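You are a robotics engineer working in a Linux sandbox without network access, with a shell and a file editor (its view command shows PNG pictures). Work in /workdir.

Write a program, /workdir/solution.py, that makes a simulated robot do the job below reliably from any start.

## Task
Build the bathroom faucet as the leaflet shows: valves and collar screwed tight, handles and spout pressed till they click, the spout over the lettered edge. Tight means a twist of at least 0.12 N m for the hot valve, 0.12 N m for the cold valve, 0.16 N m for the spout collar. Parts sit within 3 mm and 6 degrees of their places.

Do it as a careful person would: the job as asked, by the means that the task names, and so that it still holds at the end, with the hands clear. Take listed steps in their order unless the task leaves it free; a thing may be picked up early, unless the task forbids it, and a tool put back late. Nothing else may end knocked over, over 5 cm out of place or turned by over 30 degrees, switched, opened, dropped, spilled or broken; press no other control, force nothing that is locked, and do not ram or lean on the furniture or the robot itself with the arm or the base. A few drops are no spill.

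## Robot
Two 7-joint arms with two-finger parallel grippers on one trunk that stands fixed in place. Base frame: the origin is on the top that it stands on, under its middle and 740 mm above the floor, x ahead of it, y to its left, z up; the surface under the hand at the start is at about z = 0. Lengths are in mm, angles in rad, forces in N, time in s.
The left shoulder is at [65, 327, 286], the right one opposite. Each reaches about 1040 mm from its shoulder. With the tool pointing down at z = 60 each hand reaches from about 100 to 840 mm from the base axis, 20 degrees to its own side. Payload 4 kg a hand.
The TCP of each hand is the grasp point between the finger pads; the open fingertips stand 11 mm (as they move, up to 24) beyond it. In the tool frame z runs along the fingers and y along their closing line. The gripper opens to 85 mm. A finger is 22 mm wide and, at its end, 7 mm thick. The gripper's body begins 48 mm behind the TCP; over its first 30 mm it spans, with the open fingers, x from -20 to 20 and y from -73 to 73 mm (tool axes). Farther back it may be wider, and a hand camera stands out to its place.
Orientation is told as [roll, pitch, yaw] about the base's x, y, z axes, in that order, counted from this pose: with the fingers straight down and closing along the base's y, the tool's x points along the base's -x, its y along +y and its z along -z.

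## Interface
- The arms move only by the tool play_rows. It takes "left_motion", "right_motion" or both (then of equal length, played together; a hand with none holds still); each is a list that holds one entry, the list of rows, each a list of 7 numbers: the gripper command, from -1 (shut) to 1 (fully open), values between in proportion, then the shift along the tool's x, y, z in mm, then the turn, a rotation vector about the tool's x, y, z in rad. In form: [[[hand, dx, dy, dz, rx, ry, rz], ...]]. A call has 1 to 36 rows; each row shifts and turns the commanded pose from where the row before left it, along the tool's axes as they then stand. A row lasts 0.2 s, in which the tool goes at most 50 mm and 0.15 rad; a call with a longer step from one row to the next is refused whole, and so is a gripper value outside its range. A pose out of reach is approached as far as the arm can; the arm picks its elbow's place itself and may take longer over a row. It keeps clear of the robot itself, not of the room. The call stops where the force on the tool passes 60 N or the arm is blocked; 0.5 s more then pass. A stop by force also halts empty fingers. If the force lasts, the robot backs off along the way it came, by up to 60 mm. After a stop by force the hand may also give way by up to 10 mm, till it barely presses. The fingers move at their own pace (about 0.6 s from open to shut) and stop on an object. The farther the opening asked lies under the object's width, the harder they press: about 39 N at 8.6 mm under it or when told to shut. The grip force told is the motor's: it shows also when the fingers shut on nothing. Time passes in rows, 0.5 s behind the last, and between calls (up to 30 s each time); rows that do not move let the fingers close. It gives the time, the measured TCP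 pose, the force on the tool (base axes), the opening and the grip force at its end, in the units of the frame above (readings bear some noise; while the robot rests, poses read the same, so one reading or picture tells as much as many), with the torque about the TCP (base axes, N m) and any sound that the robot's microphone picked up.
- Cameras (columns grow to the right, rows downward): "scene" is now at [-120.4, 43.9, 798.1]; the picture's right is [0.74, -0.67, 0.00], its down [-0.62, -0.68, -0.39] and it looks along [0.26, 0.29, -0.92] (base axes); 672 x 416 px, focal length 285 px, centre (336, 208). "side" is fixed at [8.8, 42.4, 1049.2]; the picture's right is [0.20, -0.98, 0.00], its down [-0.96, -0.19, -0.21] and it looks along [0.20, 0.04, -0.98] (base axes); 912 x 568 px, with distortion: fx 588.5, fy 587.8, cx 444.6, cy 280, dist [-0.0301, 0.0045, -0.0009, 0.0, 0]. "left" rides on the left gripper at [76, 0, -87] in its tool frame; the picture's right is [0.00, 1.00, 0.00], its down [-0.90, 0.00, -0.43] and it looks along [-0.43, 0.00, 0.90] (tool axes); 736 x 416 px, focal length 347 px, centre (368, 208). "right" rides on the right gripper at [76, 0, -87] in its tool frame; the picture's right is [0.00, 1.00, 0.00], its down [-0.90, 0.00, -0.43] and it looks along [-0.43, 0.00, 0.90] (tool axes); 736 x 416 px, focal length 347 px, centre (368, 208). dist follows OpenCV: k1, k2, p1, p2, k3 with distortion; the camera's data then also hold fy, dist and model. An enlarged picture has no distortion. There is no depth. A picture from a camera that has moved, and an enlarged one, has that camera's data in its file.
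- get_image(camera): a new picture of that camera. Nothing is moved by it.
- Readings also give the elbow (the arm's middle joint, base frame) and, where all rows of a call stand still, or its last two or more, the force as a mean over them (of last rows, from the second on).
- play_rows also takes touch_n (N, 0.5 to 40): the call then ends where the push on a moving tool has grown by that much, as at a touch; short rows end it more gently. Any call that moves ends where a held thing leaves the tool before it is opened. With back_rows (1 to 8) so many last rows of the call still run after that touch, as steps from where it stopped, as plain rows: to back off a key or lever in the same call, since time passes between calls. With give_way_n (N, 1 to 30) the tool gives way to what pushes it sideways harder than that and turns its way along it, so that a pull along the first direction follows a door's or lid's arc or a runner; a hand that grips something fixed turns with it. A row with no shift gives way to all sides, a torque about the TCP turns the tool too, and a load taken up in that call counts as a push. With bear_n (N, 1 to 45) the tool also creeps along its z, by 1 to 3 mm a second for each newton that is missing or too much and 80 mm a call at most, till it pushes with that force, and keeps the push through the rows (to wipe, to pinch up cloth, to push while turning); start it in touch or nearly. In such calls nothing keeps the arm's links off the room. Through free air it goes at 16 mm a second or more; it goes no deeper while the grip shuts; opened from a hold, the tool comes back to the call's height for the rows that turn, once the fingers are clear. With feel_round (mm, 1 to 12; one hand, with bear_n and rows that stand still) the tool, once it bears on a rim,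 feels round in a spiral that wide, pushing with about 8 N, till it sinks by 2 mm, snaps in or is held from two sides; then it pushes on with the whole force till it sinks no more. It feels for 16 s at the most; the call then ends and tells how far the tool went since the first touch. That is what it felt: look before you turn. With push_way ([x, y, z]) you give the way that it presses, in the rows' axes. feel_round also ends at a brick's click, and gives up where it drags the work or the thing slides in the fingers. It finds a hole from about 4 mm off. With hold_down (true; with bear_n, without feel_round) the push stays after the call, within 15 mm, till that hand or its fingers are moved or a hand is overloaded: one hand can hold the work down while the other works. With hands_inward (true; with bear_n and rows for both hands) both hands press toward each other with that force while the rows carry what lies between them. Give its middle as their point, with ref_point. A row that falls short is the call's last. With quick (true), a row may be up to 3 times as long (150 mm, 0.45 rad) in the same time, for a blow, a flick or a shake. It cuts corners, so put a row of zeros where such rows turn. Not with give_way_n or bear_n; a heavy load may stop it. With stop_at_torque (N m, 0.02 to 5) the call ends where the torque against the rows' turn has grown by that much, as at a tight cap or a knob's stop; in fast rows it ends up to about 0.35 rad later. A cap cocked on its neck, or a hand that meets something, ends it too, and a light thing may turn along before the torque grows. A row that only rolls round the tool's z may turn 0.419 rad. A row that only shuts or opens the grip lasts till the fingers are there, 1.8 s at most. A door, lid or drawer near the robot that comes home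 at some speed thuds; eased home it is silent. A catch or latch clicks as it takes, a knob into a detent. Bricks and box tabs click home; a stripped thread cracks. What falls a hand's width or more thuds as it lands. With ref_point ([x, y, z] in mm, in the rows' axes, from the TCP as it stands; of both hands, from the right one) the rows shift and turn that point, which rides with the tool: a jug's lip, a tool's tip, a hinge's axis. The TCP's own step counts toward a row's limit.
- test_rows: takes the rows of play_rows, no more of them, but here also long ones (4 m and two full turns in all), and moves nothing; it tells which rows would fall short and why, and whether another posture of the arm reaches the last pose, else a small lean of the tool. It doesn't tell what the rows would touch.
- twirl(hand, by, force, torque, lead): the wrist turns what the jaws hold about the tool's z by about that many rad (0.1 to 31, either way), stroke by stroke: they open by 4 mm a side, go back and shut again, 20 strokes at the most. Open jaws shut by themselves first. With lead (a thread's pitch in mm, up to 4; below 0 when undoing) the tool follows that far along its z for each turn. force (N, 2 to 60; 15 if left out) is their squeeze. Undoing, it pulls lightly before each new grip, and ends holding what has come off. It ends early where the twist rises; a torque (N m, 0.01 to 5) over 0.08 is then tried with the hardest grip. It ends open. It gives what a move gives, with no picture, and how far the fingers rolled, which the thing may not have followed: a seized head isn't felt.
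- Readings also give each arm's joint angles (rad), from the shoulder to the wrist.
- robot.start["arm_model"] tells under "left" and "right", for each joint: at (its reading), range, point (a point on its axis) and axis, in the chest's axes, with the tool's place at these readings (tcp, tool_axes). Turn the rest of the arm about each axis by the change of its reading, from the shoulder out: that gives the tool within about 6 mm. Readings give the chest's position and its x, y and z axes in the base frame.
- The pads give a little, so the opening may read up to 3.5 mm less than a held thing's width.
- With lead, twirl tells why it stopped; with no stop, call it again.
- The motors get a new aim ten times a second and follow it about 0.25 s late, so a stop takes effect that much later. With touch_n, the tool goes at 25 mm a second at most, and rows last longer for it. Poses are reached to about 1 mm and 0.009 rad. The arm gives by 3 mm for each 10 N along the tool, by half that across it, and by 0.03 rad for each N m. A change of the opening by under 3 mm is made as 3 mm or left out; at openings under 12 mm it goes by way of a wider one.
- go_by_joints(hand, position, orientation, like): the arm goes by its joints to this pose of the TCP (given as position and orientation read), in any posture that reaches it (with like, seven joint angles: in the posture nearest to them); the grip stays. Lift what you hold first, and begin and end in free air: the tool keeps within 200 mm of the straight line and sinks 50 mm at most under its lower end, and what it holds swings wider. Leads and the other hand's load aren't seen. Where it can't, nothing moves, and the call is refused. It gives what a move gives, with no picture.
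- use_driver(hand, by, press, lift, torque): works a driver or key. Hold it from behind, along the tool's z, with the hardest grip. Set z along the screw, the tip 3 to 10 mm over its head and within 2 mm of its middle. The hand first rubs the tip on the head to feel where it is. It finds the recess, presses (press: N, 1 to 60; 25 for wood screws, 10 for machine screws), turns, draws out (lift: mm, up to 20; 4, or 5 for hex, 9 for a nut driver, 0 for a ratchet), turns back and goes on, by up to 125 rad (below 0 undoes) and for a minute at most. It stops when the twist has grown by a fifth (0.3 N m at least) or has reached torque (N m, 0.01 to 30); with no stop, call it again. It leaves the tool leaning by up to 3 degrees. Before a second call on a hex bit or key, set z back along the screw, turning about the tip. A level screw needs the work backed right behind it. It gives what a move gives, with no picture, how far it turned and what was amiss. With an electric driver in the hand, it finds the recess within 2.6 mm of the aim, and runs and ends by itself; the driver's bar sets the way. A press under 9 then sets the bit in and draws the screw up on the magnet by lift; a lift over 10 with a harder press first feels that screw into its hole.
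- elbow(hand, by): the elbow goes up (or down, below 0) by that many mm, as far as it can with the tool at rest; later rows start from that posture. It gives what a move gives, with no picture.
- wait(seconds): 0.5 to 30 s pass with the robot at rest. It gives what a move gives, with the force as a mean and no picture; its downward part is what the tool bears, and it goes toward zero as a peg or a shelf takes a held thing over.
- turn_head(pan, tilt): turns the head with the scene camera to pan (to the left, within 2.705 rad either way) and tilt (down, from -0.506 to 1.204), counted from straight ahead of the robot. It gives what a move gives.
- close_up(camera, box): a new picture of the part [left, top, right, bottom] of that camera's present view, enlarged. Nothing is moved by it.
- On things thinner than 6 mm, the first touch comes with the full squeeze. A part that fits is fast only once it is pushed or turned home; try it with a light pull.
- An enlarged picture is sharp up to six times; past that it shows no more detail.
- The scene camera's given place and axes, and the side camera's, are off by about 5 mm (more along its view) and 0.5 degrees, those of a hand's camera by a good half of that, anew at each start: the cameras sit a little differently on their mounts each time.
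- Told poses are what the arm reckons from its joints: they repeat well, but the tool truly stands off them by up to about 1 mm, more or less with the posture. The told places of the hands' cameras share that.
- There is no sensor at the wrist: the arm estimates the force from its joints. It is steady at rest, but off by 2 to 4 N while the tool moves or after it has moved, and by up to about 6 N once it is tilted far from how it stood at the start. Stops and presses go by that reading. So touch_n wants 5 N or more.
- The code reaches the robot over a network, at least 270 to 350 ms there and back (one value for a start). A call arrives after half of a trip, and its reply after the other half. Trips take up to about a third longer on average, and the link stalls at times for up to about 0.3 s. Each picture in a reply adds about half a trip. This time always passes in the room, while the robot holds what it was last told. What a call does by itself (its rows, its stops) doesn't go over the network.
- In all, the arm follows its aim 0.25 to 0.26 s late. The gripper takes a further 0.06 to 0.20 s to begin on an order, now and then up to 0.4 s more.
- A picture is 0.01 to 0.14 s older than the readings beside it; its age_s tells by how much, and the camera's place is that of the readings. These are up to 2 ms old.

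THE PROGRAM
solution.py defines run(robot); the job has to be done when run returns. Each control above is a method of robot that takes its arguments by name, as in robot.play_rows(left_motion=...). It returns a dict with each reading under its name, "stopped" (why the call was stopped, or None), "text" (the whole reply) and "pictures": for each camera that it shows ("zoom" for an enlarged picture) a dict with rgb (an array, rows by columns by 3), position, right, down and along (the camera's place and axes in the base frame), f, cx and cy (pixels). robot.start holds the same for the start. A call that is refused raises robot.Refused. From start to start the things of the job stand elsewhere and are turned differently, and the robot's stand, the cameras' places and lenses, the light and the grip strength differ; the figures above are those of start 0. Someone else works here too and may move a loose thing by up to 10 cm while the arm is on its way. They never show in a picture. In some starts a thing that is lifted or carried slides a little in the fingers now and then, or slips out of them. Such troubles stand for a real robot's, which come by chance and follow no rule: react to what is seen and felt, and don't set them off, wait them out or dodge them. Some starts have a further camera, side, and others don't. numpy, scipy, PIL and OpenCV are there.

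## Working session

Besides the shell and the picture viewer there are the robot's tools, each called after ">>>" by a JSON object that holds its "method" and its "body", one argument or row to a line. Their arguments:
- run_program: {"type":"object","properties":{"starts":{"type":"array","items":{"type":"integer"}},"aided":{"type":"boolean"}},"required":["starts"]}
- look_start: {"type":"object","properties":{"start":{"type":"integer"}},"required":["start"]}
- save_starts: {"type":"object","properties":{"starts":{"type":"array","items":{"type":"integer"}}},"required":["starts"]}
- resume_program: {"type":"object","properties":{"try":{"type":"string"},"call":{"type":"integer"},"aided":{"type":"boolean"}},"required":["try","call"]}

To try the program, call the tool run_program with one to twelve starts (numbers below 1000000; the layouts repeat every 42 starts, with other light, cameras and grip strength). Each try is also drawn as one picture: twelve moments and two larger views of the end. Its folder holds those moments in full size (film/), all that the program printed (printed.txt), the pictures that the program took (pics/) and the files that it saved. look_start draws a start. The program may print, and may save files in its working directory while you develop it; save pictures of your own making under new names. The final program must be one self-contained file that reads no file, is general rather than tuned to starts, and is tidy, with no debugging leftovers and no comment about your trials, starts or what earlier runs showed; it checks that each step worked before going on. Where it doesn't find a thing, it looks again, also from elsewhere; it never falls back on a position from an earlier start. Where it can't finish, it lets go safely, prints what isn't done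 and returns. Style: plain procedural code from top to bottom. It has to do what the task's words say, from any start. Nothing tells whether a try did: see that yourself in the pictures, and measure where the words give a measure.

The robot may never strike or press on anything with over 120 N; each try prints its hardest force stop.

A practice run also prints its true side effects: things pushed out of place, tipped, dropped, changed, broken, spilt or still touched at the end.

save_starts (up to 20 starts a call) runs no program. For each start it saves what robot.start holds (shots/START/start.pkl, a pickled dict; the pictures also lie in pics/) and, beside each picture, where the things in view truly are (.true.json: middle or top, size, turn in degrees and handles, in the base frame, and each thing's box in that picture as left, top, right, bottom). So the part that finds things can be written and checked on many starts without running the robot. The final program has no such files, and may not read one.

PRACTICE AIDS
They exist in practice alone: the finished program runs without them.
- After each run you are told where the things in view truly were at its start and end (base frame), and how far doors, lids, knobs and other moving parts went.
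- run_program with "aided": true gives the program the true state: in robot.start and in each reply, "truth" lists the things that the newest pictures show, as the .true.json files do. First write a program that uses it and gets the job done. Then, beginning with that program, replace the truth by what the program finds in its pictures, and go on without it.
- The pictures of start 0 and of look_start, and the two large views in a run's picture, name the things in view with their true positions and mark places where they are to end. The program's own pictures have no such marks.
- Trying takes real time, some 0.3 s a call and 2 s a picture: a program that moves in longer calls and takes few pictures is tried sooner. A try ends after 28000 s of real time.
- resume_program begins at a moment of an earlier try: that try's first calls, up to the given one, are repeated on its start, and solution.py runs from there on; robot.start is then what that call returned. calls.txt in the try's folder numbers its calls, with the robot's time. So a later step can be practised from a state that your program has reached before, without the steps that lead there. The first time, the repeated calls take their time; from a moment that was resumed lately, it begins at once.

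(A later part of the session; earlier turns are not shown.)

```bash
cd /workdir; cat src/00_head* src/10_geom* src/20_arm* src/30_motion*
```

```text
"""Build the bathroom faucet: valves, collar, covers, handles, plug rod, spout.

Lengths are in mm and angles in rad.  A pose is a 4 x 4 matrix in the base frame.  A part's frame
has its origin in the middle of its lower end and z along its axis.  The plate's frame lies on the
table under the middle port, with x away from the lettered edge and y toward HOT.
"""
import contextlib
import functools
import itertools
import math
import re
from types import SimpleNamespace

import cv2
import numpy as np
from scipy.spatial.transform import Rotation

HANDS = ("left", "right")
ROUND = ("hot valve", "cold valve", "collar", "first cover", "second cover", "hot handle", "cold handle", "rod")
PARTS = ROUND + ("spout",)
BLOCKS = ("spout block", "valve block")
X, Y, Z = np.eye(3)
TOOL_DOWN = np.diag([-1.0, 1.0, -1.0])
FULL_WIDTH = 85.2

# Solids of each kind of thing: (x, y, z from, z to, half length, half width, corner radius).
SOLIDS = {
    "valve": [(0, 0, 0, 12, 9.2, 9.2, 9.2), (0, 0, 12, 28, 11.9, 11.9, 11.9), (0, 0, 28, 52, 4, 4, 4)],
    "collar": [(0, 0, 0, 26.5, 19, 19, 19)],
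    "cover": [(0, 0, 0, 37.3, 20, 20, 20)],
    "handle": [(0, 0, 0, 26, 19, 19, 19)],
    "rod": [(0, 0, 0, 55, 2.5, 2.5, 2.5), (0, 0, 55, 73, 7.5, 7.5, 7.5)],
    "spout end": [(0, 0, 0, 29, 7.7, 7.7, 7.7), (0, 0, 29, 35.8, 12, 12, 12), (0, 0, 35.8, 104, 7.9, 7.9, 7.9)],
    "plate": [(0, 0, 0, 18, 65, 130, 0), (0, 0, 18, 38, 28, 103, 28), (38, 0, 18, 38, 15, 15, 0),
              (0, 75, 38, 52, 16, 16, 16), (0, -75, 38, 52, 16, 16, 16),
              (0, 0, 38, 60, 13.3, 13.3, 13.3), (38, 0, 38, 68, 6.5, 6.5, 6.5)],
    "valve block": [(0, 0, 0, 20, 30, 60, 0)],
    "spout block": [(0, 0, 0, 34, 45, 70, 0)],
    "leaflet": [(48, 0, 0, 297, 48, 210, 0)],
    "wall": [(500, 0, -700, 2000, 500, 3000, 0)],
}
SOLIDS["spout"] = SOLIDS["spout end"] + [(70, 0, 89, 105.7, 9.5, 9.5, 9.5)]
MIDDLES = {"collar": (0, 0, 13), "handle": (0, 0, 13), "rod": (0, 0, 55), "spout": (25, 0, 90)}
# What shows in pictures: rims (x, y, z, radius), round walls (colour, x, y, z from, z to, radius) and
# rings on flat faces (colour, x, y, z, radius, facing up or down).  "tint" is red for hot and blue for cold.
RIMS = {
    "valve": [(0, 0, 0, 8.5), (0, 0, 52, 3.6), (0, 0, 28, 4), (0, 0, 12, 9.2)],
    "collar": [(0, 0, 26.5, 10), (0, 0, 26.5, 18.1), (0, 0, 25, 8.5), (0, 0, 25.5, 19), (0, 0, 0.5, 19), (0, 0, 0, 15)],
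    "cover": [(0, 0, 37.3, 5), (0, 0, 37.3, 18.5), (0, 0, 35.7, 20), (0, 0, 0.5, 20), (0, 0, 0, 17)],
    "handle": [(0, 0, 26, 10), (0, 0, 25.8, 16), (0, 0, 22.8, 19), (0, 0, 0.5, 19), (0, 0, 0, 4.5)],
    "rod": [(0, 0, 73, 5.45), (0, 0, 70.8, 7.45), (0, 0, 56.7, 7.45), (0, 0, 0, 2)],
    "spout": [(0, 0, 35.8, 12), (0, 0, 29, 12), (0, 0, 2.2, 7.7), (70, 0, 105.7, 9.5), (70, 0, 89, 9.5)],
    "spout end": [(0, 0, z, r) for z, r in ((2.2, 7.7), (9.3, 7.8), (16.4, 7.8), (29, 12), (35.8, 12), (37.8, 10), (37.8, 7.9))],
    "plate": [(0, y, z, r) for y in (75, -75) for z, r in ((52, 10.45), (52, 15), (51, 9.45), (51, 16))]
    + [(0, 0, 60, 8.95), (0, 0, 60, 12.3), (0, 0, 59, 7.95), (0, 0, 59, 13.3), (38, 0, 68.1, 4.43), (38, 0, 68.1, 6.57)]
    + [(x, y, 19.7, 3.6) for x in (53, -53) for y in (118, -118)],
}
WALLS = {
    "valve": [("tint", 0, 0, 13, 27, 12.3), ("brass", 0, 0, 1, 12, 9.2), ("brass", 0, 0, 29, 51, 4)],
    "collar": [("black", 0, 0, 1, 25, 19)],
    "cover": [("grey", 0, 0, 1, 35, 20)],
    "handle": [("tint", 0, 0, 1, 22, 19)],
    "rod": [("grey", 0, 0, 57, 70.5, 7.45), ("grey", 0, 0, 1, 56, 2.55)],
    "spout": [("grey", 0, 0, 40, 103.7, 7.9), ("grey", 70, 0, 89, 105, 9.5), ("brass", 0, 0, 1, 28, 7.7)],
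    "spout end": [("brass", 0, 0, 1, 28, 7.7), ("grey", 0, 0, 40, 62, 7.9)],
}
FACES = {
    "valve": [("tint", 0, 0, 28, 8, 1), ("brass", 0, 0, 52, 1, 1)],
    "collar": [("black", 0, 0, 26.5, 14, 1), ("black", 0, 0, 0, 17, -1)],
    "cover": [("grey", 0, 0, 37.3, 9, 1), ("grey", 0, 0, 37.3, 15, 1), ("grey", 0, 0, 0, 18.5, -1)],
    "handle": [("tint", 0, 0, 26, 13.5, 1), ("grey", 0, 0, 26, 5, 1), ("tint", 0, 0, 0, 12, -1), ("tint", 0, 0, 0, 8, -1)],
    "rod": [("grey", 0, 0, 73, 2.5, 1)],
    "plate": [("brass", 0, 0, 60, 10.5, 1), ("brass", 0, 75, 52, 12.7, 1), ("brass", 0, -75, 52, 12.7, 1),
              ("red", -46, 75, 18, 8, 1), ("blue", -46, -75, 18, 8, 1)]
    + [("grey", x, y, 18, 6, 1) for x, y in ((-48, 0), (-35, 116), (-35, -116), (52, 95), (52, -95))],
    "valve block": [("wood", 0, y, 20, 24, 1) for y in (-30, 30)],
    "spout block": [("wood", x, y, 34, 12, 1) for x in (-27, 27) for y in (-52, 0, 52)],
    "leaflet": [("grey", 0.505 * z, y, z, 1, 1) for z in (12, 130, 250) for y in (0, -195, -100, 100, 195)]
    + [("table", -30, y, 0, 10, 1) for y in (-170, -60, 60, 170)],
}
HUES = {"red": (2, 15), "blue": (215, 20), "brass": (42, 22), "wood": (31, 14)}
# How finely each kind of thing is looked for (mm), and in how many headings.
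GRAINS = {"valve": (3, 24), "collar": (3, 16), "cover": (3, 16), "handle": (3, 16), "rod": (2.5, 48), "spout": (4, 48),
          "plate": (7, 72), "valve block": (5, 36), "spout block": (5, 48), "leaflet": (12, 90)}
LEAFLET_LEAN, HEX_CORNER, BEND_MIDDLE, BEND_RADIUS = 0.468, 13.4, (35, 0, 103.7), 35
MAST_FOOT = [(0, 0, 0, 45, 50, 50, 50), (0, 0, 45, 125, 40, 35, 20), (-15, 0, 92, 125, 85, 28, 10)]
HEAD = [(-60, 0, 680, 900, 150, 150, 140)]

# Where a part is gripped: height on its axis, width there, lowest height for a fingertip, how far the
# tool may be off its axis when it is fitted, and whether it can be stood on the table.
GRIPS = {kind: SimpleNamespace(height=h, width=w, lowest=low, slant=slant, stands=stands)
         for kind, h, w, low, slant, stands in [
             ("valve", 20, 26.5, 7, 1.25, False), ("collar", 16, 38, 6, 0.3, True), ("cover", 24, 40, 14, 0.55, True),
             ("handle", 16, 38, 6, 0.55, True), ("rod", 66, 15, 56, 1.0, False), ("spout", 92, 16, 80, 1.0, False),
             ("lying spout", 78, 16, 50, 1.0, False)]}
# Where a part goes in the plate's frame: x, y, and the height of its lower end where it enters, where it
# comes to rest by itself, and where it is home.
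SEATS = {name: SimpleNamespace(x=x, y=y, entry=entry, rest=rest, home=home) for name, x, y, entry, rest, home in [
    ("hot valve", 0, 75, 52, 46, 40), ("cold valve", 0, -75, 52, 46, 40), ("collar", 0, 0, 60, 46, 38),
    ("first cover", 0, 75, 92, 38, 38), ("second cover", 0, -75, 92, 38, 38), ("hot handle", 0, 75, 92, 78, 77),
    ("cold handle", 0, -75, 92, 78, 77), ("rod", 38, 0, 68, 38, 38), ("spout", 0, 0, 64, 37.6, 36.3)]}
PITCHES, TWIST = {"valve": 1.5, "collar": 2.0}, 0.35
# The robot keeps these balls of the hand off its own mast and feet, whatever the opening.
GUARD = np.array([(0, 48, 4, 9), (0, -48, 4, 9), (0, 60, -40, 21), (0, -60, -40, 21), (0, 45, -70, 30),
                  (0, -45, -70, 30), (80, 0, -99, 23), (0, 0, -120, 56), (0, 0, -190, 56)], float)
TURNS = np.arange(24) * math.pi / 12
LEANS = (0, 0.79, -0.79, 0.26, -0.26, 0.52, -0.52, 0.66, -0.66, 0.92, -0.92)
HOVER, JAW_ROOM, SURE = 60.0, 11.0, 0.4
PARKED = np.array([0, -0.35, 0, 0.9, 0, 1.3, 1.57])

MOUNT = np.array([[0, -0.90283, -0.43001, 76.3], [1, 0, 0, 0], [0, -0.43001, 0.90283, -86.8], [0, 0, 0, 1]])

S = SimpleNamespace()


class Trouble(Exception):
    """A step did not work out."""


# ---------------------------------------------------------------- geometry

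def unit(v):
    v = np.asarray(v, float)
    return v / np.maximum(np.linalg.norm(v, axis=-1, keepdims=True), 1e-9)


def rot(vector):
    return cv2.Rodrigues(np.asarray(vector, float))[0]


def rotvec(matrix):
    return Rotation.from_matrix(matrix).as_rotvec()


def frame(at=(0, 0, 0), axes=None):
    pose = np.eye(4)
    pose[:3, 3] = at
    if axes is not None:
        pose[:3, :3] = axes
    return pose


def flat(x, y, yaw=0.0, z=0.0):
    return frame((x, y, z), rot(Z * yaw))


def inverse(pose):
    return frame(-pose[:3, :3].T @ pose[:3, 3], pose[:3, :3].T)


def apply(pose, points):
    return np.asarray(points, float) @ pose[:3, :3].T + pose[:3, 3]


def moved(pose, shift):
    return frame(shift) @ pose


def turned(pose, vector, about):
    """The pose turned by a rotation vector about a point, both in the base frame."""
    return frame(about) @ frame(axes=rot(vector)) @ frame(-np.asarray(about, float)) @ pose


def heading(vector):
    return math.atan2(vector[1], vector[0])


def wrap(angle):
    return (angle + math.pi) % (2 * math.pi) - math.pi


def angle_between(a, b):
    return math.acos(float(np.clip(unit(a) @ unit(b), -1, 1)))


def turn_onto(a, b):
    """The shortest rotation vector that takes direction a to direction b."""
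    return unit(np.cross(a, b)) * angle_between(a, b)


def gap(a, b):
    """Distance and angle between two poses."""
    return np.linalg.norm(a[:3, 3] - b[:3, 3]), np.linalg.norm(rotvec(a[:3, :3].T @ b[:3, :3]))


def placed(pose, solids):
    return [(pose @ frame((x, y, (z0 + z1) / 2)), (hx, hy, (z1 - z0) / 2, r))
            for x, y, z0, z1, hx, hy, r in solids]


def rod_between(a, b, radius):
    axes = rot(turn_onto(Z, b - a + [1e-6, 0, 0]))
    return frame((a + b) / 2, axes), (radius, radius, np.linalg.norm(b - a) / 2, radius)


def distance(solids, points):
    """Signed distance from each point to the nearest solid."""
    flat_points = np.asarray(points, float).reshape(-1, 3)
    best = np.full(len(flat_points), 100.0)
    for pose, (hx, hy, hz, r) in solids:
        offset = flat_points - pose[:3, 3]
        near = np.flatnonzero((np.abs(offset) < np.abs(pose[:3, :3]) @ (hx, hy, hz) + 100).all(1))
        q = np.abs(offset[near] @ pose[:3, :3]) - (hx - r, hy - r, hz)
        side = np.hypot(*np.maximum(q[:, :2], 0).T) + np.minimum(q[:, :2].max(1), 0) - r
        d = np.hypot(np.maximum(side, 0), np.maximum(q[:, 2], 0)) + np.minimum(np.maximum(side, q[:, 2]), 0)
        best[near] = np.minimum(best[near], d)
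    return best.reshape(np.shape(points)[:-1])


def kind_of(name):
    return name if name in SOLIDS else name.split()[-1]


def middle_of(name, pose):
    return pose[..., :3, 3] + pose[..., :3, :3] @ MIDDLES.get(kind_of(name), (0, 0, 20))


def solids_of(name, pose):
    if name == "leaflet":
        pose = pose @ frame(axes=rot(Y * LEAFLET_LEAN))
    bend = [apply(pose, BEND_MIDDLE + BEND_RADIUS * (X * math.cos(a) + Z * math.sin(a)))
            for a in np.linspace(0, math.pi, 8) if name == "spout"]
    return placed(pose, SOLIDS[kind_of(name)]) + [rod_between(a, b, 7.3) for a, b in zip(bend, bend[1:])]


def things_about(skip=()):
    return [s for name, pose in S.things.items() if name not in skip for s in solids_of(name, pose)]


# ---------------------------------------------------------------- the arms: kinematics and clearance

def arm_model(hand):
    """Joint axes and tool of one arm with all joints at zero, in the base frame."""
    told = S.robot.start["arm_model"][hand]
    pose = frame(S.robot.start["chest position"], np.array(S.robot.start["chest axes"]).T)
    points, axes = [], []
    for at, point, axis in zip(told["at"], told["point"], told["axis"]):
        points.append(apply(pose, point))
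        axes.append(pose[:3, :3] @ unit(axis))
        pose = pose @ turned(np.eye(4), -at * unit(axis), point)
    points, axes = np.array(points), np.array(axes)
    tool = pose @ frame(told["tcp"], np.array(told["tool_axes"]).T)
    tool[:3, :3] = Rotation.from_matrix(tool[:3, :3]).as_matrix()
    limits = np.array(told["range"]) + np.outer([0.12, 0.1, 0.12, 0.04, 0.12, 0.06, 0.1], [1, -1])
    limits[3, 0] = 0.18
    return SimpleNamespace(points=points, axes=axes, tool=tool, limits=limits, signs=np.sign(axes.sum(1)),
                           shoulder=np.r_[points[0, :2], points[1, 2]], upper=points[3, 2] - points[1, 2],
                           fore=points[5, 2] - points[3, 2], wrist=tool[2, 3] - points[5, 2])


def forward(hand, q):
    """Tool poses, joint places and joint axes for rows of joint angles."""
    arm = S.arms[hand]
    q = np.atleast_2d(q)
    pose = np.tile(np.eye(4), (len(q), 1, 1))
    points, axes = [], []
    for point, axis, angle in zip(arm.points, arm.axes, q.T):
        points.append(pose[:, :3, :3] @ point + pose[:, :3, 3])
        axes.append(pose[:, :3, :3] @ axis)
        step = np.tile(np.eye(4), (len(q), 1, 1))
        step[:, :3, :3] = Rotation.from_rotvec(np.outer(angle, axis)).as_matrix()
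        step[:, :3, 3] = point - step[:, :3, :3] @ point
        pose = pose @ step
    return pose @ arm.tool, np.stack(points, 1), np.stack(axes, 1)


def polish(hand, q, poses, rounds=3):
    """Newton steps that bring rows of joint angles to their poses; also tells which got there."""
    for last in [False] * rounds + [True]:
        tool, points, axes = forward(hand, q)
        miss = np.c_[(poses[:, :3, 3] - tool[:, :3, 3]) / 300,
                     rotvec(poses[:, :3, :3] @ tool[:, :3, :3].transpose(0, 2, 1))]
        if last:
            limits = S.arms[hand].limits
            return q, (np.abs(miss).max(1) < 0.004) & ((q > limits[:, 0]) & (q < limits[:, 1])).all(1)
        jac = np.concatenate([np.cross(axes, tool[:, None, :3, 3] - points) / 300, axes], 2)
        pull = np.linalg.solve(jac.transpose(0, 2, 1) @ jac + 1e-4 * np.eye(6), miss[..., None])
        q = q + np.clip((jac @ pull)[..., 0], -0.4, 0.4)


def zyz(matrices, sign):
    b = sign * np.arccos(np.clip(matrices[:, 2, 2], -1, 1))
    a = np.arctan2(sign * matrices[:, 1, 2], sign * matrices[:, 0, 2])
    c = np.arctan2(sign * matrices[:, 2, 1], -sign * matrices[:, 2, 0])
    return np.c_[a, b, c]


def in_reach(hand, poses):
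    """A quick test by the distance from shoulder to wrist."""
    arm = S.arms[hand]
    span = np.linalg.norm(poses[..., :3, 3] - arm.wrist * poses[..., :3, 2] - arm.shoulder, axis=-1)
    most, least = np.sqrt(arm.upper ** 2 + arm.fore ** 2 + 2 * arm.upper * arm.fore * np.cos(arm.limits[3]))
    return (span > least) & (span < most)


def postures(hand, pose):
    """Joint angles that put the tool at the pose, with the elbow up or swung a little aside."""
    arm = S.arms[hand]
    if not in_reach(hand, pose):
        return np.zeros((0, 7))
    reach = pose[:3, 3] - arm.wrist * pose[:3, 2] - arm.shoulder
    span, along = np.linalg.norm(reach), unit(reach)
    lift = math.acos((arm.upper ** 2 + span ** 2 - arm.fore ** 2) / (2 * arm.upper * span))
    up = unit(Z - along * along[2])
    swing = np.array([0.01, -0.3, 0.3, -0.6, 0.6, -0.9, 0.9])[:, None]
    upper = math.cos(lift) * along + math.sin(lift) * (np.cos(swing) * up + np.sin(swing) * np.cross(along, up))
    fore = unit(reach - arm.upper * upper)
    hinge = unit(np.cross(upper, fore))
    upper_axes = np.stack([np.cross(hinge, upper), hinge, upper], 2)
    fore_axes = np.stack([np.cross(hinge, fore), hinge, fore], 2)
    bend = np.arccos((upper * fore).sum(1))
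    wrist = fore_axes.transpose(0, 2, 1) @ pose[:3, :3] @ arm.tool[:3, :3].T
    q = np.vstack([np.c_[zyz(upper_axes, s), bend, zyz(wrist, w)] for s in (1, -1) for w in (1, -1)])
    q, ok = polish(hand, q * arm.signs, np.tile(pose, (len(q), 1, 1)))
    return q[ok]


def fingertip(width):
    """How far the fingertips stand beyond the TCP at this opening."""
    return math.sqrt(57 ** 2 - (width / 2 - 5.2) ** 2) - 32.4


def hand_balls(width):
    """Balls (x, y, z, radius) in the tool frame that cover the hand, a safety margin included."""
    a, tip = width / 2, fingertip(width)
    finger = [(x, a + 3.7, tip - back, 4.4) for x in (-7.3, 0, 7.3) for back in (3.7, 10, 17, 25, 33)]
    finger += [(x, a + y, tip - 0.3, 0.5) for x in (-10.7, 10.7) for y in (0.5, 7)]
    for x in (-10, 10):
        finger += [(x, a + 18, tip - 49, 14), (x, a + 4, tip - 50, 11), (0.6 * x, a / 2 + 39, -55, 14),
                   (0.6 * x, 60, tip - 98, 15), (x, a / 2 + 14, -52, 12)]
    body = [(0, y, -68, 24) for y in (-24, 0, 24)]
    body += [(0, 0, z, 46) for z in (-105, -135, -165, -195, -230)] + [(0, 0, -270, 58), (0, 0, -310, 62)]
    body += [(-42, 0, -100, 29), (80, 0, -99, 25), (50, 0, -115, 16)] + [(58, y, -152, 24) for y in (-28, 0, 28)]
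    return np.array(finger + [(x, -y, z, r) for x, y, z, r in finger] + body)


def load_balls(name, in_tool):
    """Balls in the tool frame that cover a held part."""
    return np.array([(*apply(pose, (0, 0, z)), 1.1 * r) for pose, (_, _, half, r) in solids_of(name, in_tool)
                     for z in np.linspace(-1, 1, int(2 * half / max(r, 6)) + 2) * max(half - 0.6 * r, 0)])


def arm_solids(hand, posture):
    tool, points, _ = forward(hand, posture)
    chain = [S.arms[hand].shoulder, points[0, 3], points[0, 5], apply(tool[0], (0, 0, -160))]
    return [rod_between(a, b, 52) for a, b in zip(chain, chain[1:])] + placed(tool[0], [(15, 0, -170, 25, 82, 75, 40)])


def trunk_solids():
    solids = placed(np.eye(4), MAST_FOOT) + [rod_between(np.array([0, 0, 110]), np.array([-150, 0, 690]), 30)]
    for arm in S.arms.values():
        x, y, z = arm.shoulder
        solids += placed(np.eye(4), [(x, y, 0, z, 47, 47, 47), (x, y, z - 70, z + 50, 62, 62, 62)])
    return solids


def other(hand):
    return HANDS[hand == "left"]


def robot_about(hand, posture=None):
    """Trunk, head and the whole other arm, as it stands or in the given posture."""
    posture = joints(other(hand)) if posture is None else posture
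    return trunk_solids() + placed(np.eye(4), HEAD) + arm_solids(other(hand), posture)


def tool_clearance(poses, balls, solids):
    """The least gap between the balls and the solids or the table, for each tool pose."""
    at, guard = (poses[:, None, :3, 3] + b[:, :3] @ poses[:, :3, :3].transpose(0, 2, 1) for b in (balls, GUARD))
    return np.minimum((np.minimum(distance(solids, at), at[..., 2]) - balls[:, 3]).min(1),
                      (distance(S.posts, guard) - GUARD[:, 3]).min(1))


def arm_clearance(hand, q, balls, solids):
    """The same for rows of joint angles, in two columns: for the links and for the hand."""
    tool, points, _ = forward(hand, q)
    shoulder, elbow, wrist = S.arms[hand].shoulder, points[:, 3], points[:, 5]
    links = [shoulder + t * (elbow - shoulder) for t in np.linspace(0.42, 1, 5)]
    links += [elbow + t * (wrist - elbow) for t in np.linspace(0.2, 1, 5)]
    links = np.stack(links, 1)
    free = (np.minimum(distance(solids, links), links[..., 2]) - 66).min(1)
    at = tool[:, None, :3, 3] + balls[:, :3] @ tool[:, :3, :3].transpose(0, 2, 1) - shoulder
    upper = unit(elbow - shoulder)[:, None]
    t = np.clip((at * upper).sum(2, keepdims=True), 0, S.arms[hand].upper)
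    own = (np.linalg.norm(at - t * upper, axis=2) - balls[:, 3] - 52).min(1)
    return np.c_[free, np.minimum(own, tool_clearance(tool, balls, solids))]


def between(a, b, step=25.0, turn=0.2):
    """Poses along the straight way from a to b, without a."""
    far, angle = gap(a, b)
    n = max(1, math.ceil(far / step), math.ceil(angle / turn))
    vector = rotvec(a[:3, :3].T @ b[:3, :3])
    return [frame(a[:3, 3] + t * (b[:3, 3] - a[:3, 3]), a[:3, :3] @ rot(t * vector)) for t in np.arange(1, n + 1) / n]


def best_posture(hand, poses, balls, solids):
    """The best posture at the first pose from which the tool can follow the others, with its cost."""
    q = start = postures(hand, poses[0])
    if not len(q):
        return None
    arm = S.arms[hand]
    free, slack = arm_clearance(hand, q, balls, solids).min(1), np.full(len(q), 0.4)
    for pose in [p for a, b in zip(poses, poses[1:]) for p in between(a, b, 25, 0.3)]:
        q, ok = polish(hand, q, np.tile(pose, (len(q), 1, 1)))
        free = np.where(ok, np.minimum(free, arm_clearance(hand, q, balls, solids).min(1)), -1)
        slack = np.minimum(slack, np.minimum(q - arm.limits[:, 0], arm.limits[:, 1] - q).min(1))
    if free.max() < 0:
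        return None
    height = forward(hand, start)[1][:, 3, 2]
    cost = (0.15 * np.abs(start - joints(hand)).max(1) + 0.1 * np.abs(start[:, [2, 4]]).sum(1) + 2 * (0.4 - slack)
            + (height.max() - height) / 300 + (start[:, 5] < 0) + 1 / (1 + np.maximum(free, 0)) + 100 * (free < 0))
    return start[cost.argmin()], cost.min()


def joint_line(a, b, step=0.03):
    return np.linspace(a, b, max(2, math.ceil(np.abs(b - a).max() / step) + 1))


def route(hand, goal, balls, solids):
    """Postures that lead clear of everything from the present one to the goal."""
    start = joints(hand)
    ends = arm_clearance(hand, np.array([start, goal]), balls, solids)

    def clear(path):
        q = np.vstack([joint_line(a, b) for a, b in zip(path, path[1:])])
        tcp = forward(hand, q)[0][:, :3, 3]
        need = np.minimum(ends[0, 1] - 1 + 0.15 * np.linalg.norm(tcp - tcp[0], axis=1),
                          ends[1, 1] - 1 + 0.15 * np.linalg.norm(tcp - tcp[-1], axis=1))
        links, fingers = arm_clearance(hand, q, balls, solids).T
        return (links > min(0, *ends[:, 0]) - 2).all() and (fingers > np.minimum(need, 14)).all()

    def raised(q, rise):
        pose = forward(hand, q)[0][0]
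        for at in between(pose, moved(pose, Z * rise)):
            (q,), ok = polish(hand, q[None], at[None], 2)
        return [q] if ok[0] else []

    middle = (start + goal) / 2
    ways = [[]]
    for rise in (40, 90, 160, 240):
        ways += [raised(middle, rise), raised(start, rise), raised(goal, rise), raised(start, rise) + raised(goal, rise)]
    for way in ways:
        if clear([start, *way, goal]):
            return [*way, goal]
    for attempt in range(250):
        way = [middle * [1, 0.3, 0.7, 0, 0.7, 0, 1] + [0, 0, 0, 1.3, 0, 1.3, 0] + S.random.uniform(-0.6, 0.6, 7)]
        way[0] = np.clip(way[0], *S.arms[hand].limits.T)
        if attempt % 2:
            way = raised(start, 90) + way + raised(goal, 90)
        if clear([start, *way, goal]):
            return [*way, goal]
    note("route", hand=hand, goal=goal, balls=balls, solids=solids)  # DEBUG
    raise Trouble(f"no free way for the {hand} arm")


# ---------------------------------------------------------------- moving

def call(control, **arguments):
    reply = getattr(S.robot, control)(**arguments)
    if "left_position" in reply:
        S.now = reply
    S.clicks += len(re.findall("heard:.*(?:snap|click)", reply["text"]))
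    return reply


def joints(hand):
    return np.array(S.now[hand + "_joint angles"], float)


def opening(hand):
    return S.now[hand + "_gripper_width"]


def force(hand):
    return np.array(S.now[hand + "_force"], float)


def tool_pose(hand):
    return frame(S.now[hand + "_position"],
                 Rotation.from_euler("xyz", S.now[hand + "_orientation"]).as_matrix() @ TOOL_DOWN)


def rows_through(hand, poses, step=45.0, turn=0.13):
    rows, at = [], S.aim[hand]
    for goal in poses:
        for pose in between(at, goal, step, turn):
            change = inverse(at) @ pose
            rows.append([S.grip[hand], *change[:3, 3].tolist(), *rotvec(change[:3, :3]).tolist()])
            at = pose
    return rows


def play(hand, rows, **options):
    """Play rows and keep track of the commanded pose; returns the last reply."""
    for first in range(0, len(rows), 36):
        reply = call("play_rows", **{hand + "_motion": [rows[first:first + 36]]}, **options)
        for row in rows[first:first + 36]:
            S.aim[hand] = S.aim[hand] @ frame(row[1:4], rot(row[4:]))
        far, angle = gap(S.aim[hand], tool_pose(hand))
        if reply["stopped"] or "bear_n" in options or far > 6 or angle > 0.06:
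            S.aim[hand] = tool_pose(hand)
        if reply["stopped"]:
            break
    return reply


def glide(hand, *poses, step=45.0, turn=0.13, **options):
    """Move the tool straight through the poses."""
    return play(hand, rows_through(hand, poses, step, turn), **options)


def set_opening(hand, width):
    S.grip[hand] = float(np.clip(2 * width / FULL_WIDTH - 1, -1, 1))
    return play(hand, [[S.grip[hand], 0, 0, 0, 0, 0, 0]])


def present_balls(hand):
    balls = hand_balls(opening(hand))
    if S.held and S.held.hand == hand:
        balls = np.vstack([balls, load_balls(S.held.name, S.held.in_tool)])
    return balls


def travel(hand, goal):
    """Go by the joints, round everything known, to a posture."""
    for posture in route(hand, goal, present_balls(hand), things_about() + robot_about(hand)):
        hop(hand, posture)


def hop(hand, posture, splits=3):
    start = joints(hand)
    if np.abs(posture - start).max() < 0.004:
        return
    way = forward(hand, joint_line(start, posture, 0.1))[0]
    tcp = way[:, :3, 3]
    bulge = np.linalg.norm(tcp - np.linspace(tcp[0], tcp[-1], len(tcp)), axis=1).max()
    if not splits or (bulge < 130 and tcp[:, 2].min() > min(tcp[0, 2], tcp[-1, 2]) - 35):
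        try:
            reply = call("go_by_joints", hand=hand, position=tcp[-1].tolist(), like=posture.tolist(),
                         orientation=Rotation.from_matrix(way[-1, :3, :3] @ TOOL_DOWN).as_euler("xyz").tolist())
        except S.robot.Refused as refusal:
            if not splits:
                raise Trouble(f"the {hand} arm can't go there: {refusal}")
        else:
            S.aim[hand] = tool_pose(hand) if reply["stopped"] else way[-1]
            if reply["stopped"]:
                raise Trouble(f"the {hand} arm was stopped: {reply['stopped']}")
            return
    hop(hand, (start + posture) / 2, splits - 1)
    hop(hand, posture, splits - 1)


def park(hand):
    """Hold the arm up and back, out of the other's way and out of the head camera's view."""
    if not parked(hand):
        travel(hand, np.r_[PARKED[:6], math.copysign(PARKED[6], joints(hand)[6])])


def parked(hand):
    return np.abs(joints(hand) - PARKED)[:6].max() < 0.1


def go(stance):
    """Make room for the arm and bring it to the first pose of a planned way."""
    park(other(stance.hand))
    travel(stance.hand, stance.posture)


def begin(robot):
    S.robot, S.now, S.held, S.clicks, S.chance = robot, robot.start, None, 0, 0
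    S.things, S.last_seen, S.plates, S.toppled, S.done = {}, {}, {}, set(), []
    S.random = np.random.default_rng(0)
    S.arms = {hand: arm_model(hand) for hand in HANDS}
    S.posts = placed(np.eye(4), [(0, 0, -50, 720, 33, 33, 33)]
                     + [(*arm.shoulder[:2], -50, 290, 54, 54, 54) for arm in S.arms.values()])
    S.offsets = {hand: [] for hand in HANDS}
    S.mount = {hand: MOUNT for hand in HANDS}
    S.aim = {hand: tool_pose(hand) for hand in HANDS}
    S.grip = {hand: 1.0 for hand in HANDS}
```

```bash
cd /workdir; cat src/40_sight* src/45_find*
```

```text
# ---------------------------------------------------------------- pictures and outlines

def view_of(picture):
    axes = Rotation.from_matrix(np.c_[picture["right"], picture["down"], picture["along"]]).as_matrix()
    return SimpleNamespace(pose=frame(picture["position"], axes), f=picture["f"], rgb=picture["rgb"], maps={},
                           middle=np.array([picture["cx"], picture["cy"]]) - 0.5, hiding=[],
                           clear=np.ones(picture["rgb"].shape[:2], np.uint8),
                           soft=cv2.GaussianBlur(picture["rgb"].astype(np.float32), (0, 0), 0.9))


def project(view, points):
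    seen = (points - view.pose[:3, 3]) @ view.pose[:3, :3]
    return view.middle + view.f * seen[..., :2] / np.maximum(seen[..., 2:], 1.0)


def rays(view, pixels):
    seen = (np.asarray(pixels, float) - view.middle) / view.f
    return unit(np.concatenate([seen, np.ones_like(seen[..., :1])], -1) @ view.pose[:3, :3].T)


def in_picture(view, pixels, margin=3):
    return ((pixels > margin) & (pixels < np.array(view.rgb.shape[1::-1]) - 1 - margin)).all(-1)


def snap(camera, point=None, radius=None):
    """A new picture, enlarged to show a ball about a point if one is given, and what of the robot is in it."""
    if point is None:
        view = view_of(call("get_image", camera=camera)["pictures"][camera])
    else:
        lens = S.robot.start["pictures"][camera]
        size = np.array(lens["rgb"].shape[1::-1], float)
        seen = apply(inverse(S.head if camera == "scene" else tool_pose(camera) @ S.mount[camera]), point)
        depth = max(seen[2], 40)
        half = size / 2 * np.clip(2 * radius * lens["f"] / depth / size[1], 1 / 6, 1)
        middle = np.clip((lens["cx"], lens["cy"]) + lens["f"] * seen[:2] / depth, half, size - half)
        view = view_of(call("close_up", camera=camera, box=np.r_[middle - half, middle + half].tolist())["pictures"]["zoom"])
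    view.hiding = trunk_solids()
    for hand in HANDS:
        view.hiding += arm_solids(hand, joints(hand))[:2 if hand == camera else None]
    if camera == "scene":
        S.head = view.pose
    else:
        # The told place of a hand's camera is steadier than the tool's reading, but stands off it a little.
        tool = view.pose @ inverse(MOUNT)
        S.offsets[camera].append(S.now[camera + "_position"] - tool[:3, 3])
        view.tool = S.aim[camera] = moved(tool, np.mean(S.offsets[camera][:6], 0))
        view.pose = view.tool @ S.mount[camera]
        view.hiding += finger_solids(view.tool, opening(camera))
    S.log(camera, view)  # DEBUG
    return view


def ring(middle, radius, axes=(X, Y), span=2 * math.pi, step=2.2):
    count = max(12, int(radius * span / step))
    a = span * (np.arange(count)[:, None] + 0.5) / count
    return (middle + radius * (np.cos(a) * axes[0] + np.sin(a) * axes[1]), np.cos(a) * axes[1] - np.sin(a) * axes[0])


def line(a, b, step=2.2):
    a, b = np.array(a, float), np.array(b, float)
    count = max(2, int(np.linalg.norm(b - a) / step))
    return a + (b - a) * (np.arange(count)[:, None] + 0.5) / count, np.tile(unit(b - a), (count, 1))


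def oblong(x0, x1, y0, y1, z, step=4.0):
    corners = [(x0, y0, z), (x1, y0, z), (x1, y1, z), (x0, y1, z)]
    return [line(corners[k - 1], corners[k], step) for k in range(4)]


def bars(kind):
    """A thing's round bars: colour, points and tangents along the middle, radius."""
    found = [(colour, *line((x, y, z0), (x, y, z1)), r) for colour, x, y, z0, z1, r in WALLS.get(kind, ())]
    return found + [("grey", *ring(BEND_MIDDLE, BEND_RADIUS, (X, Z), math.pi, 3), 7.9)] * (kind == "spout")


@functools.cache
def edges(kind, rough=False):
    """Points, tangents and offsets of a thing's edges; the side of a bar is offset from its middle."""
    curves = [ring((x, y, z), r) for x, y, z, r in RIMS.get(kind, ())]
    if kind == "plate":
        curves += oblong(-56, -36, 50, 100, 18.2) + oblong(-56, -36, -100, -50, 18.2)
        curves += oblong(-65, 65, -130, 130, 17, 1.5) * rough
    if kind == "valve":
        corners = [rot(Z * k * math.pi / 3) @ X * HEX_CORNER for k in range(6)]
        curves += [line(corners[k - 1] + Z * z, corners[k] + Z * z, 3) for k in range(6) for z in (12, 28)]
        curves += [line(corner + Z * 12, corner + Z * 28, 3) for corner in corners]
    if kind.endswith("block"):
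        _, _, _, top, hx, hy, _ = SOLIDS[kind][0]
        curves += oblong(-hx, hx, -hy, hy, top)
    if kind == "leaflet":
        slope = rot(Y * (LEAFLET_LEAN - math.pi / 2)).T
        curves += [(points @ slope, along @ slope) for points, along in oblong(0, 297, -210, 210, 0, 8)]
    curves = [(points, along, 0 * points[:, :1]) for points, along in curves]
    curves += [(points, along, 0 * points[:, :1] + side) for colour, points, along, r in bars(kind)
               for side in (r, -r) if (kind, colour) != ("valve", "tint")]
    return [np.vstack(part)[::1 + rough * sum(map(len, part)) // 70] for part in zip(*curves)]


def outline(kind, eye):
    """Points and tangents along a thing's edges in its own frame, as seen from the eye."""
    points, along, offset = edges(kind)
    across = unit(np.cross(along, eye - points))
    toward = np.cross(across, along)
    share = np.minimum(np.abs(offset) / np.maximum(((eye - points) * toward).sum(1, keepdims=True), 1), 0.9)
    return points + np.abs(offset) * share * toward + offset * np.sqrt(1 - share ** 2) * across, along


def unhidden(points, eye, solids):
    """Which points the eye sees past the solids."""
    steps = np.array([1.2, 2.5, 4.5, 7, 10, 14, 19, 25, 32, 40, 50, 62, 76, 92])[:, None, None]
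    return distance(solids, points + steps * unit(eye - points)).min(0) > -0.45


def finger_solids(tool, width):
    tip = fingertip(width)
    return placed(tool, [(0, s * (width / 2 + dy), tip - z0, tip - z1, hx, hy, 0) for s in (1, -1)
                         for dy, z0, z1, hx, hy in ((3.7, 40, 0, 12, 4.2), (14, 75, 36, 19, 15))])


def find_edges(view, points, tangents, reach):
    """For each model point: the nearest edge across its curve, the normal there, a weight, and pixels per mm."""
    pixels = project(view, points)
    along = unit(project(view, points + 0.2 * tangents) - pixels)
    normal = along[:, ::-1] * (1, -1)
    scale = view.f / np.maximum((points - view.pose[:3, 3]) @ view.pose[:3, 2], 1)
    most = int(np.clip(reach * np.median(scale), 3, 80)) + 1
    steps = np.arange(-most - 1, most + 2)
    profile = 0
    for aside in (-1.5, 0, 1.5):
        at = (pixels[:, None] + steps[:, None] * normal[:, None] + aside * along[:, None]).astype(np.float32)
        profile = profile + cv2.remap(view.soft, at, None, cv2.INTER_LINEAR, borderMode=cv2.BORDER_REPLICATE) / 3
    slope = np.linalg.norm(profile[:, 2:] - profile[:, :-2], axis=2) / 2
    peaks = (slope[:, 1:-1] >= slope[:, 2:]) & (slope[:, 1:-1] >= slope[:, :-2])
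    merit = peaks * np.sqrt(slope[:, 1:-1]) * np.exp(-0.5 * (steps[2:-2] / (0.7 * most)) ** 2)
    best, each = merit.argmax(1) + 1, np.arange(len(points))
    a, b, c = slope[each, best - 1], slope[each, best], slope[each, best + 1]
    offset = np.clip(steps[1:-1][best] + 0.5 * (a - c) / np.minimum(a - 2 * b + c, -1e-6), -most, most)
    weight = in_picture(view, pixels) * (merit.max(1) > 0) * np.clip((b - 1.5) / 5, 0, 1)
    return pixels + normal * offset[:, None], normal, weight, scale


def nudge(x):
    return frame(x[:3], rot(x[3:6]))


def fit(name, views, pose, spread, reaches=(3, 2, 1.2, 0.8, 0.5), screens=(), mount_spread=None):
    """Lay a thing's outline on the edges in the views.

    The pose may change by about `spread` (shift along and turn about the base axes); with mount_spread the
    camera may move on its mount too.  Gives the pose, the share of the outline that lies on edges, and the
    camera's move."""
    kind = kind_of(name)
    spread = np.r_[spread, np.zeros(6) if mount_spread is None else mount_spread]
    free, x = np.flatnonzero(spread), np.zeros(12)
    pivot = middle_of(name, pose)

    def state(x):
        return (moved(turned(pose, x[3:6], pivot), x[:3]),
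                [SimpleNamespace(**{**vars(view), "pose": view.pose @ nudge(x[6:])}) for view in views])

    def misses(x):
        now, cameras = state(x)
        return np.concatenate([((project(camera, apply(now, points)) - at) * normal).sum(1) / scale
                               for camera, (points, at, normal, _, scale) in zip(cameras, matches)])

    for reach in reaches:
        now, cameras = state(x)
        matches, whole = [], 0
        for camera in cameras:
            eye = camera.pose[:3, 3]
            points, tangents = outline(kind, apply(inverse(now), eye))
            at = apply(now, points)
            seen = unhidden(at, eye, solids_of(name, now))
            whole += seen.sum()
            seen &= unhidden(at, eye, screens) & (look_up(camera, camera.clear, project(camera, at))[1] > 0)
            seen[0] |= not seen.any()
            points, tangents = points[seen], tangents[seen]
            matches.append((points, *find_edges(camera, apply(now, points), tangents @ now[:3, :3].T, reach)))
        miss, sure = misses(x), np.concatenate([match[3] for match in matches])
        slopes = np.stack([(misses(x + 1e-3 * spread[k] * np.eye(12)[k]) - miss) * 1e3 for k in free], 1)
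        step = np.zeros(len(free))
        for tight in (1, 0.6, 0.4, 0.3, 0.3):
            weight = sure / (1 + ((miss + slopes @ step) / (tight * reach)) ** 2) ** 2 / (0.4 * reach + 0.3) ** 2
            step = -np.linalg.solve(slopes.T @ (slopes * weight[:, None]) + np.eye(len(free)),
                                    slopes.T @ (weight * miss) + x[free] / spread[free])
        x[free] += step * spread[free]
    close = np.abs(miss + slopes @ step) < 0.3 + 0.25 / np.concatenate([match[4] for match in matches])
    S.trace = [(camera, apply(state(x)[0], match[0])) for camera, match in zip(state(x)[1], matches)]  # DEBUG
    return SimpleNamespace(pose=state(x)[0], match=(close * sure).sum() / max(len(sure), 0.6 * whole),
                           mount=nudge(x[6:]))


# ---------------------------------------------------------------- finding things in a picture

def ramp(x, low, high):
    return np.clip((x - low) / (high - low), 0, 1)


def colour_map(view, colour):
    """How well each pixel fits a colour, from 0 to 1."""
    if colour not in view.maps:
        hue, saturation, value = cv2.split(cv2.cvtColor(view.soft, cv2.COLOR_RGB2HSV))
        red, green, blue = cv2.split(view.soft + 4)
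        table = ramp(1 - (red + blue) / (2 * green), 0.06, 0.13)
        plain = (1 - table) * ramp(saturation, 0.5, 0.35)
        if colour in HUES:
            middle, width = HUES[colour]
            fits = ramp(np.abs((hue - middle + 180) % 360 - 180), width + 4, width - 4) * ramp(saturation, 0.24, 0.36)
        elif colour == "table":
            fits = table * (hue > 70) * (hue < 175) * (saturation < 0.5)
        elif colour == "black":
            fits = np.maximum(ramp(value, 45, 30), plain * ramp(value, 120, 80))
        else:
            fits = plain * ramp(value, 35, 60)
        view.maps[colour] = fits
    return view.maps[colour]


def edge_field(view, blur):
    """The doubled direction of the edges near each pixel, of length 1 where there is one clear edge."""
    blur = 1.3 ** round(math.log(max(blur, 0.8), 1.3))
    if blur not in view.maps:
        soft = cv2.GaussianBlur(view.soft, (0, 0), 0.35 * blur)
        gx, gy = (cv2.Sobel(soft, -1, k, 1 - k) / 8 for k in (1, 0))
        xx, yy, xy = (cv2.GaussianBlur(g.sum(2), (0, 0), 0.7 * blur) for g in (gx * gx, gy * gy, gx * gy))
        view.maps[blur] = np.dstack([yy - xx, -2 * xy]) / (xx + yy + 40 / blur ** 1.3)[..., None]
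    return view.maps[blur]


def cover_up(view, solids):
    """Note which pixels are not taken up by these solids."""
    clear = np.ones(view.rgb.shape[:2], np.uint8)
    a = (np.arange(12)[:, None] + 0.5) * math.pi / 6
    around = np.c_[np.cos(a), np.sin(a)]
    for pose, (hx, hy, hz, r) in solids:
        rim = np.sign(around) * (hx - r, hy - r) + r * around
        points = apply(pose, [(x, y, z) for x, y in rim for z in np.linspace(-hz, hz, 7)])
        points = points[(points - view.pose[:3, 3]) @ view.pose[:3, 2] > 15]
        if len(points) > 2:
            cv2.fillConvexPoly(clear, cv2.convexHull(project(view, points).astype(np.int32)), 0)
    view.clear = clear
    return view


def look_up(view, image, pixels):
    """The image's values at the pixels, and which of them are in clear sight."""
    x, y = (np.clip(pixels[..., k] + 0.5, 0, n - 1).astype(int) for k, n in enumerate(view.clear.shape[::-1]))
    return image[y, x], view.clear[y, x] * in_picture(view, pixels, 1)


@functools.cache
def patches(name):
    """Coloured points on a thing: colour, points, the axes of their faces or bars, radius of the bar."""
    kind = kind_of(name)
    found = [(colour, ring((x, y, z), r, step=99)[0][::2], np.tile(Z * way, (6, 1)), 0)
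             for colour, x, y, z, r, way in FACES.get(kind, ())]
    found += [(colour, points[1::2], along[1::2], r) for colour, points, along, r in bars(kind)]
    tint = "red" if name.startswith("hot") else "blue"
    return [(tint if colour == "tint" else colour, *rest) for colour, *rest in found]


def upper_patches(name, poses):
    """For each patch: its colour, its points at each pose, and which of them face up."""
    for colour, points, axes, radius in patches(name):
        rise = poses[:, 2, :3] @ axes.T
        at = poses[:, None, :3, 3] + points @ poses[:, :3, :3].transpose(0, 2, 1) + 0.8 * radius * Z
        yield colour, at, np.abs(rise) < 0.6 if radius else rise > 0.6


def colour_score(name, view, poses):
    """How well the colours of the upper faces fit, for each pose; it falls where much is out of sight."""
    sums = {}
    for colour, at, upper in upper_patches(name, poses):
        fits, seen = look_up(view, colour_map(view, colour), project(view, at))
        sums[colour] = sums.get(colour, 0) + np.array([fits * seen * upper, seen * upper, upper]).sum(2)
    fits, seen, upper = np.array(list(sums.values())).transpose(1, 0, 2)
    return (fits / np.maximum(seen, 0.6 * upper + 1e-6)).sum(0) / np.maximum((upper > 0).sum(0), 1)


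def edge_score(name, view, poses, grain, curves=None):
    """How well the edges run as the thing's would, for each pose."""
    points, along, offset = curves or edges(kind_of(name), True)
    seen = (inverse(view.pose) @ poses).transpose(0, 2, 1)
    points, along = seen[:, None, 3, :3] + points @ seen[:, :3, :3], along @ seen[:, :3, :3]
    depth = np.maximum(points[..., 2:], 1)
    along = unit(along[..., :2] - along[..., 2:] * points[..., :2] / depth)
    pixels = view.middle + view.f * (points[..., :2] + offset * along[..., ::-1] * (1, -1)) / depth
    field, seen = look_up(view, edge_field(view, 0.6 * grain * view.f / np.median(depth)), pixels)
    x, y = along.transpose(2, 0, 1)
    fits = (field[..., 0] * (x * x - y * y) + field[..., 1] * 2 * x * y) * seen
    return fits.sum(1) / np.maximum(seen.sum(1), 0.7 * seen.shape[1])


def attitudes(name, toppled):
    """Poses over the origin in which the thing is set out, and those in which it may lie after a fall."""
    kind = kind_of(name)
    headings = [flat(0, 0, a) for a in np.arange(GRAINS[kind][1]) * 2 * math.pi / GRAINS[kind][1]]
    if kind not in GRIPS:
        return headings
    grip = GRIPS[kind]
    middle, on_side = frame((0, 0, -grip.height)), frame((0, 0, grip.width / 2 - (kind == "valve") * 1.7))
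    if kind == "spout":
        rolls = [frame((0, 0, 10.5), rot(X * a)) @ middle for a in (math.pi / 2, -math.pi / 2)]
        return [turn @ pose for turn in headings for pose in [frame(Z * 5)] + rolls * toppled]
    lying = [turn @ on_side @ frame(axes=rot(Y * (math.pi / 2 - 0.08 * (kind == "rod")))) @ middle for turn in headings]
    if kind == "valve":
        return [flat(0, 0, a) for a in (0, 0.35, 0.7)] * toppled + lying
    if kind == "rod":
        return [frame(Z * 4)] + lying * toppled
    return [np.eye(4)] + ([frame(Z * SOLIDS[kind][0][3], rot(X * math.pi))] + lying) * toppled


def guesses(name, view, within):
    """Poses at which the thing's colours fit the picture; `within` tells at which points it may be."""
    grain, found, spots = GRAINS[kind_of(name)][0], [], {}
    eye = view.pose[:3, 3]
    for pose in attitudes(name, name in S.toppled):
        colour, at = next((c, at[upper]) for c, at, upper in upper_patches(name, pose[None]) if upper.any())
        anchor = at[len(at) // 2]
        key = colour, round(anchor[2])
        if key not in spots:
            step = max(1, int(0.5 * grain * view.f / max(eye[2], 100)))
            fits = cv2.dilate(colour_map(view, colour), np.ones((2 * step + 1,) * 2)) * view.clear
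            ways = rays(view, np.argwhere(fits[::step, ::step] > 0.5)[:, ::-1] * step)
            ways = ways[ways[:, 2] < -0.3]
            points = grain * np.unique(((eye + ways * (anchor[2] - eye[2]) / ways[:, 2:])[:, :2] / grain).round(), axis=0)
            spots[key] = points[within(np.c_[points, np.full(len(points), anchor[2])])]
        poses = np.tile(pose, (len(spots[key]), 1, 1))
        poses[:, :2, 3] += spots[key] - anchor[:2]
        fits = colour_score(name, view, poses)
        found.append((poses[fits > 0.55], fits[fits > 0.55]))
    poses, fits = (np.concatenate(part) for part in zip(*found))
    best = np.argsort(-fits)[:12000]
    return poses[best], fits[best]


def shortlist(name, poses, scores, count, apart):
    """The best poses that differ from each other."""
    marks = poses[:, None, :3, 3] + np.array([(0, 0, 0), (0, 0, 30), (0, 30 * (name not in ROUND), 0)]) @ poses[:, :3, :3].transpose(0, 2, 1)
    chosen = []
    while len(chosen) < count and len(scores) and scores.max() > 0.1:
        chosen.append(poses[scores.argmax()])
        scores = scores * (np.abs(marks - marks[scores.argmax()]).max((1, 2)) > apart)
    return chosen


def shown_edges(name, view, pose, screens=()):
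    """The edges that neither the thing itself nor the screens hide at this pose."""
    kind, eye = kind_of(name), view.pose[:3, 3]
    if kind == "plate":
        return edges(kind, True)
    points = apply(pose, outline(kind, apply(inverse(pose), eye))[0])
    seen = np.flatnonzero(unhidden(points, eye, [*solids_of(name, pose), *screens]))
    return [part[seen[::1 + len(seen) // 110]] for part in edges(kind)]


def nudged(pose, steps, pivot):
    """The pose after each of the steps: a shift, and a turn about the pivot."""
    changes = np.tile(np.eye(4), (len(steps), 1, 1))
    changes[:, :3, :3] = Rotation.from_rotvec(steps[:, 3:]).as_matrix()
    changes[:, :3, 3] = pivot + steps[:, :3]
    return changes @ moved(pose, -pivot)


def shake(name, view, pose, spread, grain):
    """Improve a rough pose by trying many near it, ever closer; it rises along the line of sight."""
    curves, pivot = shown_edges(name, view, pose), middle_of(name, pose)
    sight = view.pose[:3, 3] - pivot
    slope = sight / sight[2] - Z
    mean, spread = np.zeros(6), np.array(spread, float)
    for blur in (1.3, 1, 0.8, 0.6, 0.5):
        steps = mean + spread * S.random.normal(size=(150, 6)) * (np.arange(150) > 0)[:, None]
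        poses = nudged(pose, steps + steps[:, 2:3] * np.r_[slope, 0, 0, 0], pivot)
        scores = edge_score(name, view, poses, blur * grain, curves) * colour_score(name, view, poses)
        best = steps[np.argsort(-scores)[:10]]
        mean, spread = best.mean(0), 0.7 * best.std(0) + 0.25 * spread
    return poses[scores.argmax()]


def judge(name, view, found):
    """Give a fit its quality, from 0 to 1, by its edges and colours."""
    found.colour = colour_score(name, view, found.pose[None])[0]
    found.edge = edge_score(name, view, found.pose[None], 0.5 * GRAINS[kind_of(name)][0],
                            shown_edges(name, view, found.pose))[0]
    found.quality = (found.match + found.edge) / 2 * ramp(found.colour, 0.35, 0.85)
    return found


def settle(name, view, pose):
    """Fit a rough pose to the picture: resting flat if that fits, else also raised or leaning."""
    grain, headings = GRAINS[kind_of(name)]
    turn = (name not in ROUND or "valve" in name or abs(pose[2, 2]) < 0.95) * 3 / headings
    screens, fits = things_about([name, "wall"]), []
    for rise, tilt in [(0, 0), (3, 0.2), (10, 0.25)][:3 if name in S.toppled else 2 if "valve" in name[-5:] else 1]:
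        spread = np.array([grain, grain, rise + 0.5, tilt, tilt, turn])
        rough = shake(name, view, pose, spread, grain)
        found = judge(name, view, fit(name, [view], rough, spread, (0.6 * grain, 1.2, 0.8, 0.5), screens))
        if rise:
            found.quality -= 0.3 * tilt + ((load_balls(name, found.pose) @ (0, 0, 1, -0.9)).min() < -5)
        fits.append(found)
        if found.quality > 0.55:
            break
    return max(fits, key=lambda found: found.quality)


def track(name, view, pose, spread, pivot, screens=()):
    """The best fit near a known pose, by the edges alone: glare may wash out the colours."""
    poses = nudged(pose, S.random.normal(size=(8000, 6)) * spread * S.random.uniform(0.2, 1.3, (8000, 1)), pivot)
    scores = edge_score(name, view, poses, 0.9, shown_edges(name, view, pose, screens))
    spread = np.minimum(spread, (1.5, 1.5, 2.5, 0.04, 0.04, 0.03))
    fits = [fit(name, [view], each, spread, (1, 0.8, 0.6, 0.5, 0.4), screens)
            for each in [pose] + shortlist(name, poses, scores, 12, 2)]
    best = max(fits, key=lambda found: found.match + 0.04 * (found is fits[0]))
    S.log(name, view, judge(name, view, best))  # DEBUG
    say("    track", name, np.array([f.match for f in fits[:6]]), round(best.match, 2), best.pose[:3, 3] - pose[:3, 3], rotvec(best.pose[:3, :3] @ pose[:3, :3].T))  # DEBUG
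    return best


def spot(name, view, within):
    """The best fit of the thing in the picture, clear of the other things, or None."""
    tall = [s for thing in ("leaflet", "spout") if thing != name and thing in S.things for s in solids_of(thing, S.things[thing])]
    cover_up(view, view.hiding + tall)
    poses, scores = guesses(name, view, within)
    grain = GRAINS[kind_of(name)][0]
    keep = possible(name, poses)
    poses, scores = poses[keep], scores[keep]
    for k in range(0, len(poses), 3000):
        scores[k:k + 3000] *= edge_score(name, view, poses[k:k + 3000], grain)
    fits = [settle(name, view, pose) for pose in shortlist(name, poses, scores, 6 if name in S.toppled else 3, 3 * grain)]
    best = max((f for f in fits if possible(name, f.pose[None])[0]), key=lambda found: found.quality, default=None)
    S.log(name, view, best)  # DEBUG
    return best


def possible(name, poses):
    """Which poses are not taken by another thing; rod and spout stand only in their block."""
    others = things_about([name, "wall"] + (["plate", *BLOCKS] if name in PARTS else list(PARTS)))
    free = distance(others, middle_of(name, poses)) > 7
    if name in ("rod", "spout") and "spout block" in S.things:
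        in_block = distance(solids_of("spout block", S.things["spout block"]), poses[:, :3, 3] + 12 * Z) < 0
        free &= in_block | (poses[:, 2, 2] < 0.9)
    if name == "leaflet":
        free &= poses[:, :3, 0] @ S.things["plate"][:3, 0] > 0.7
    return free
```

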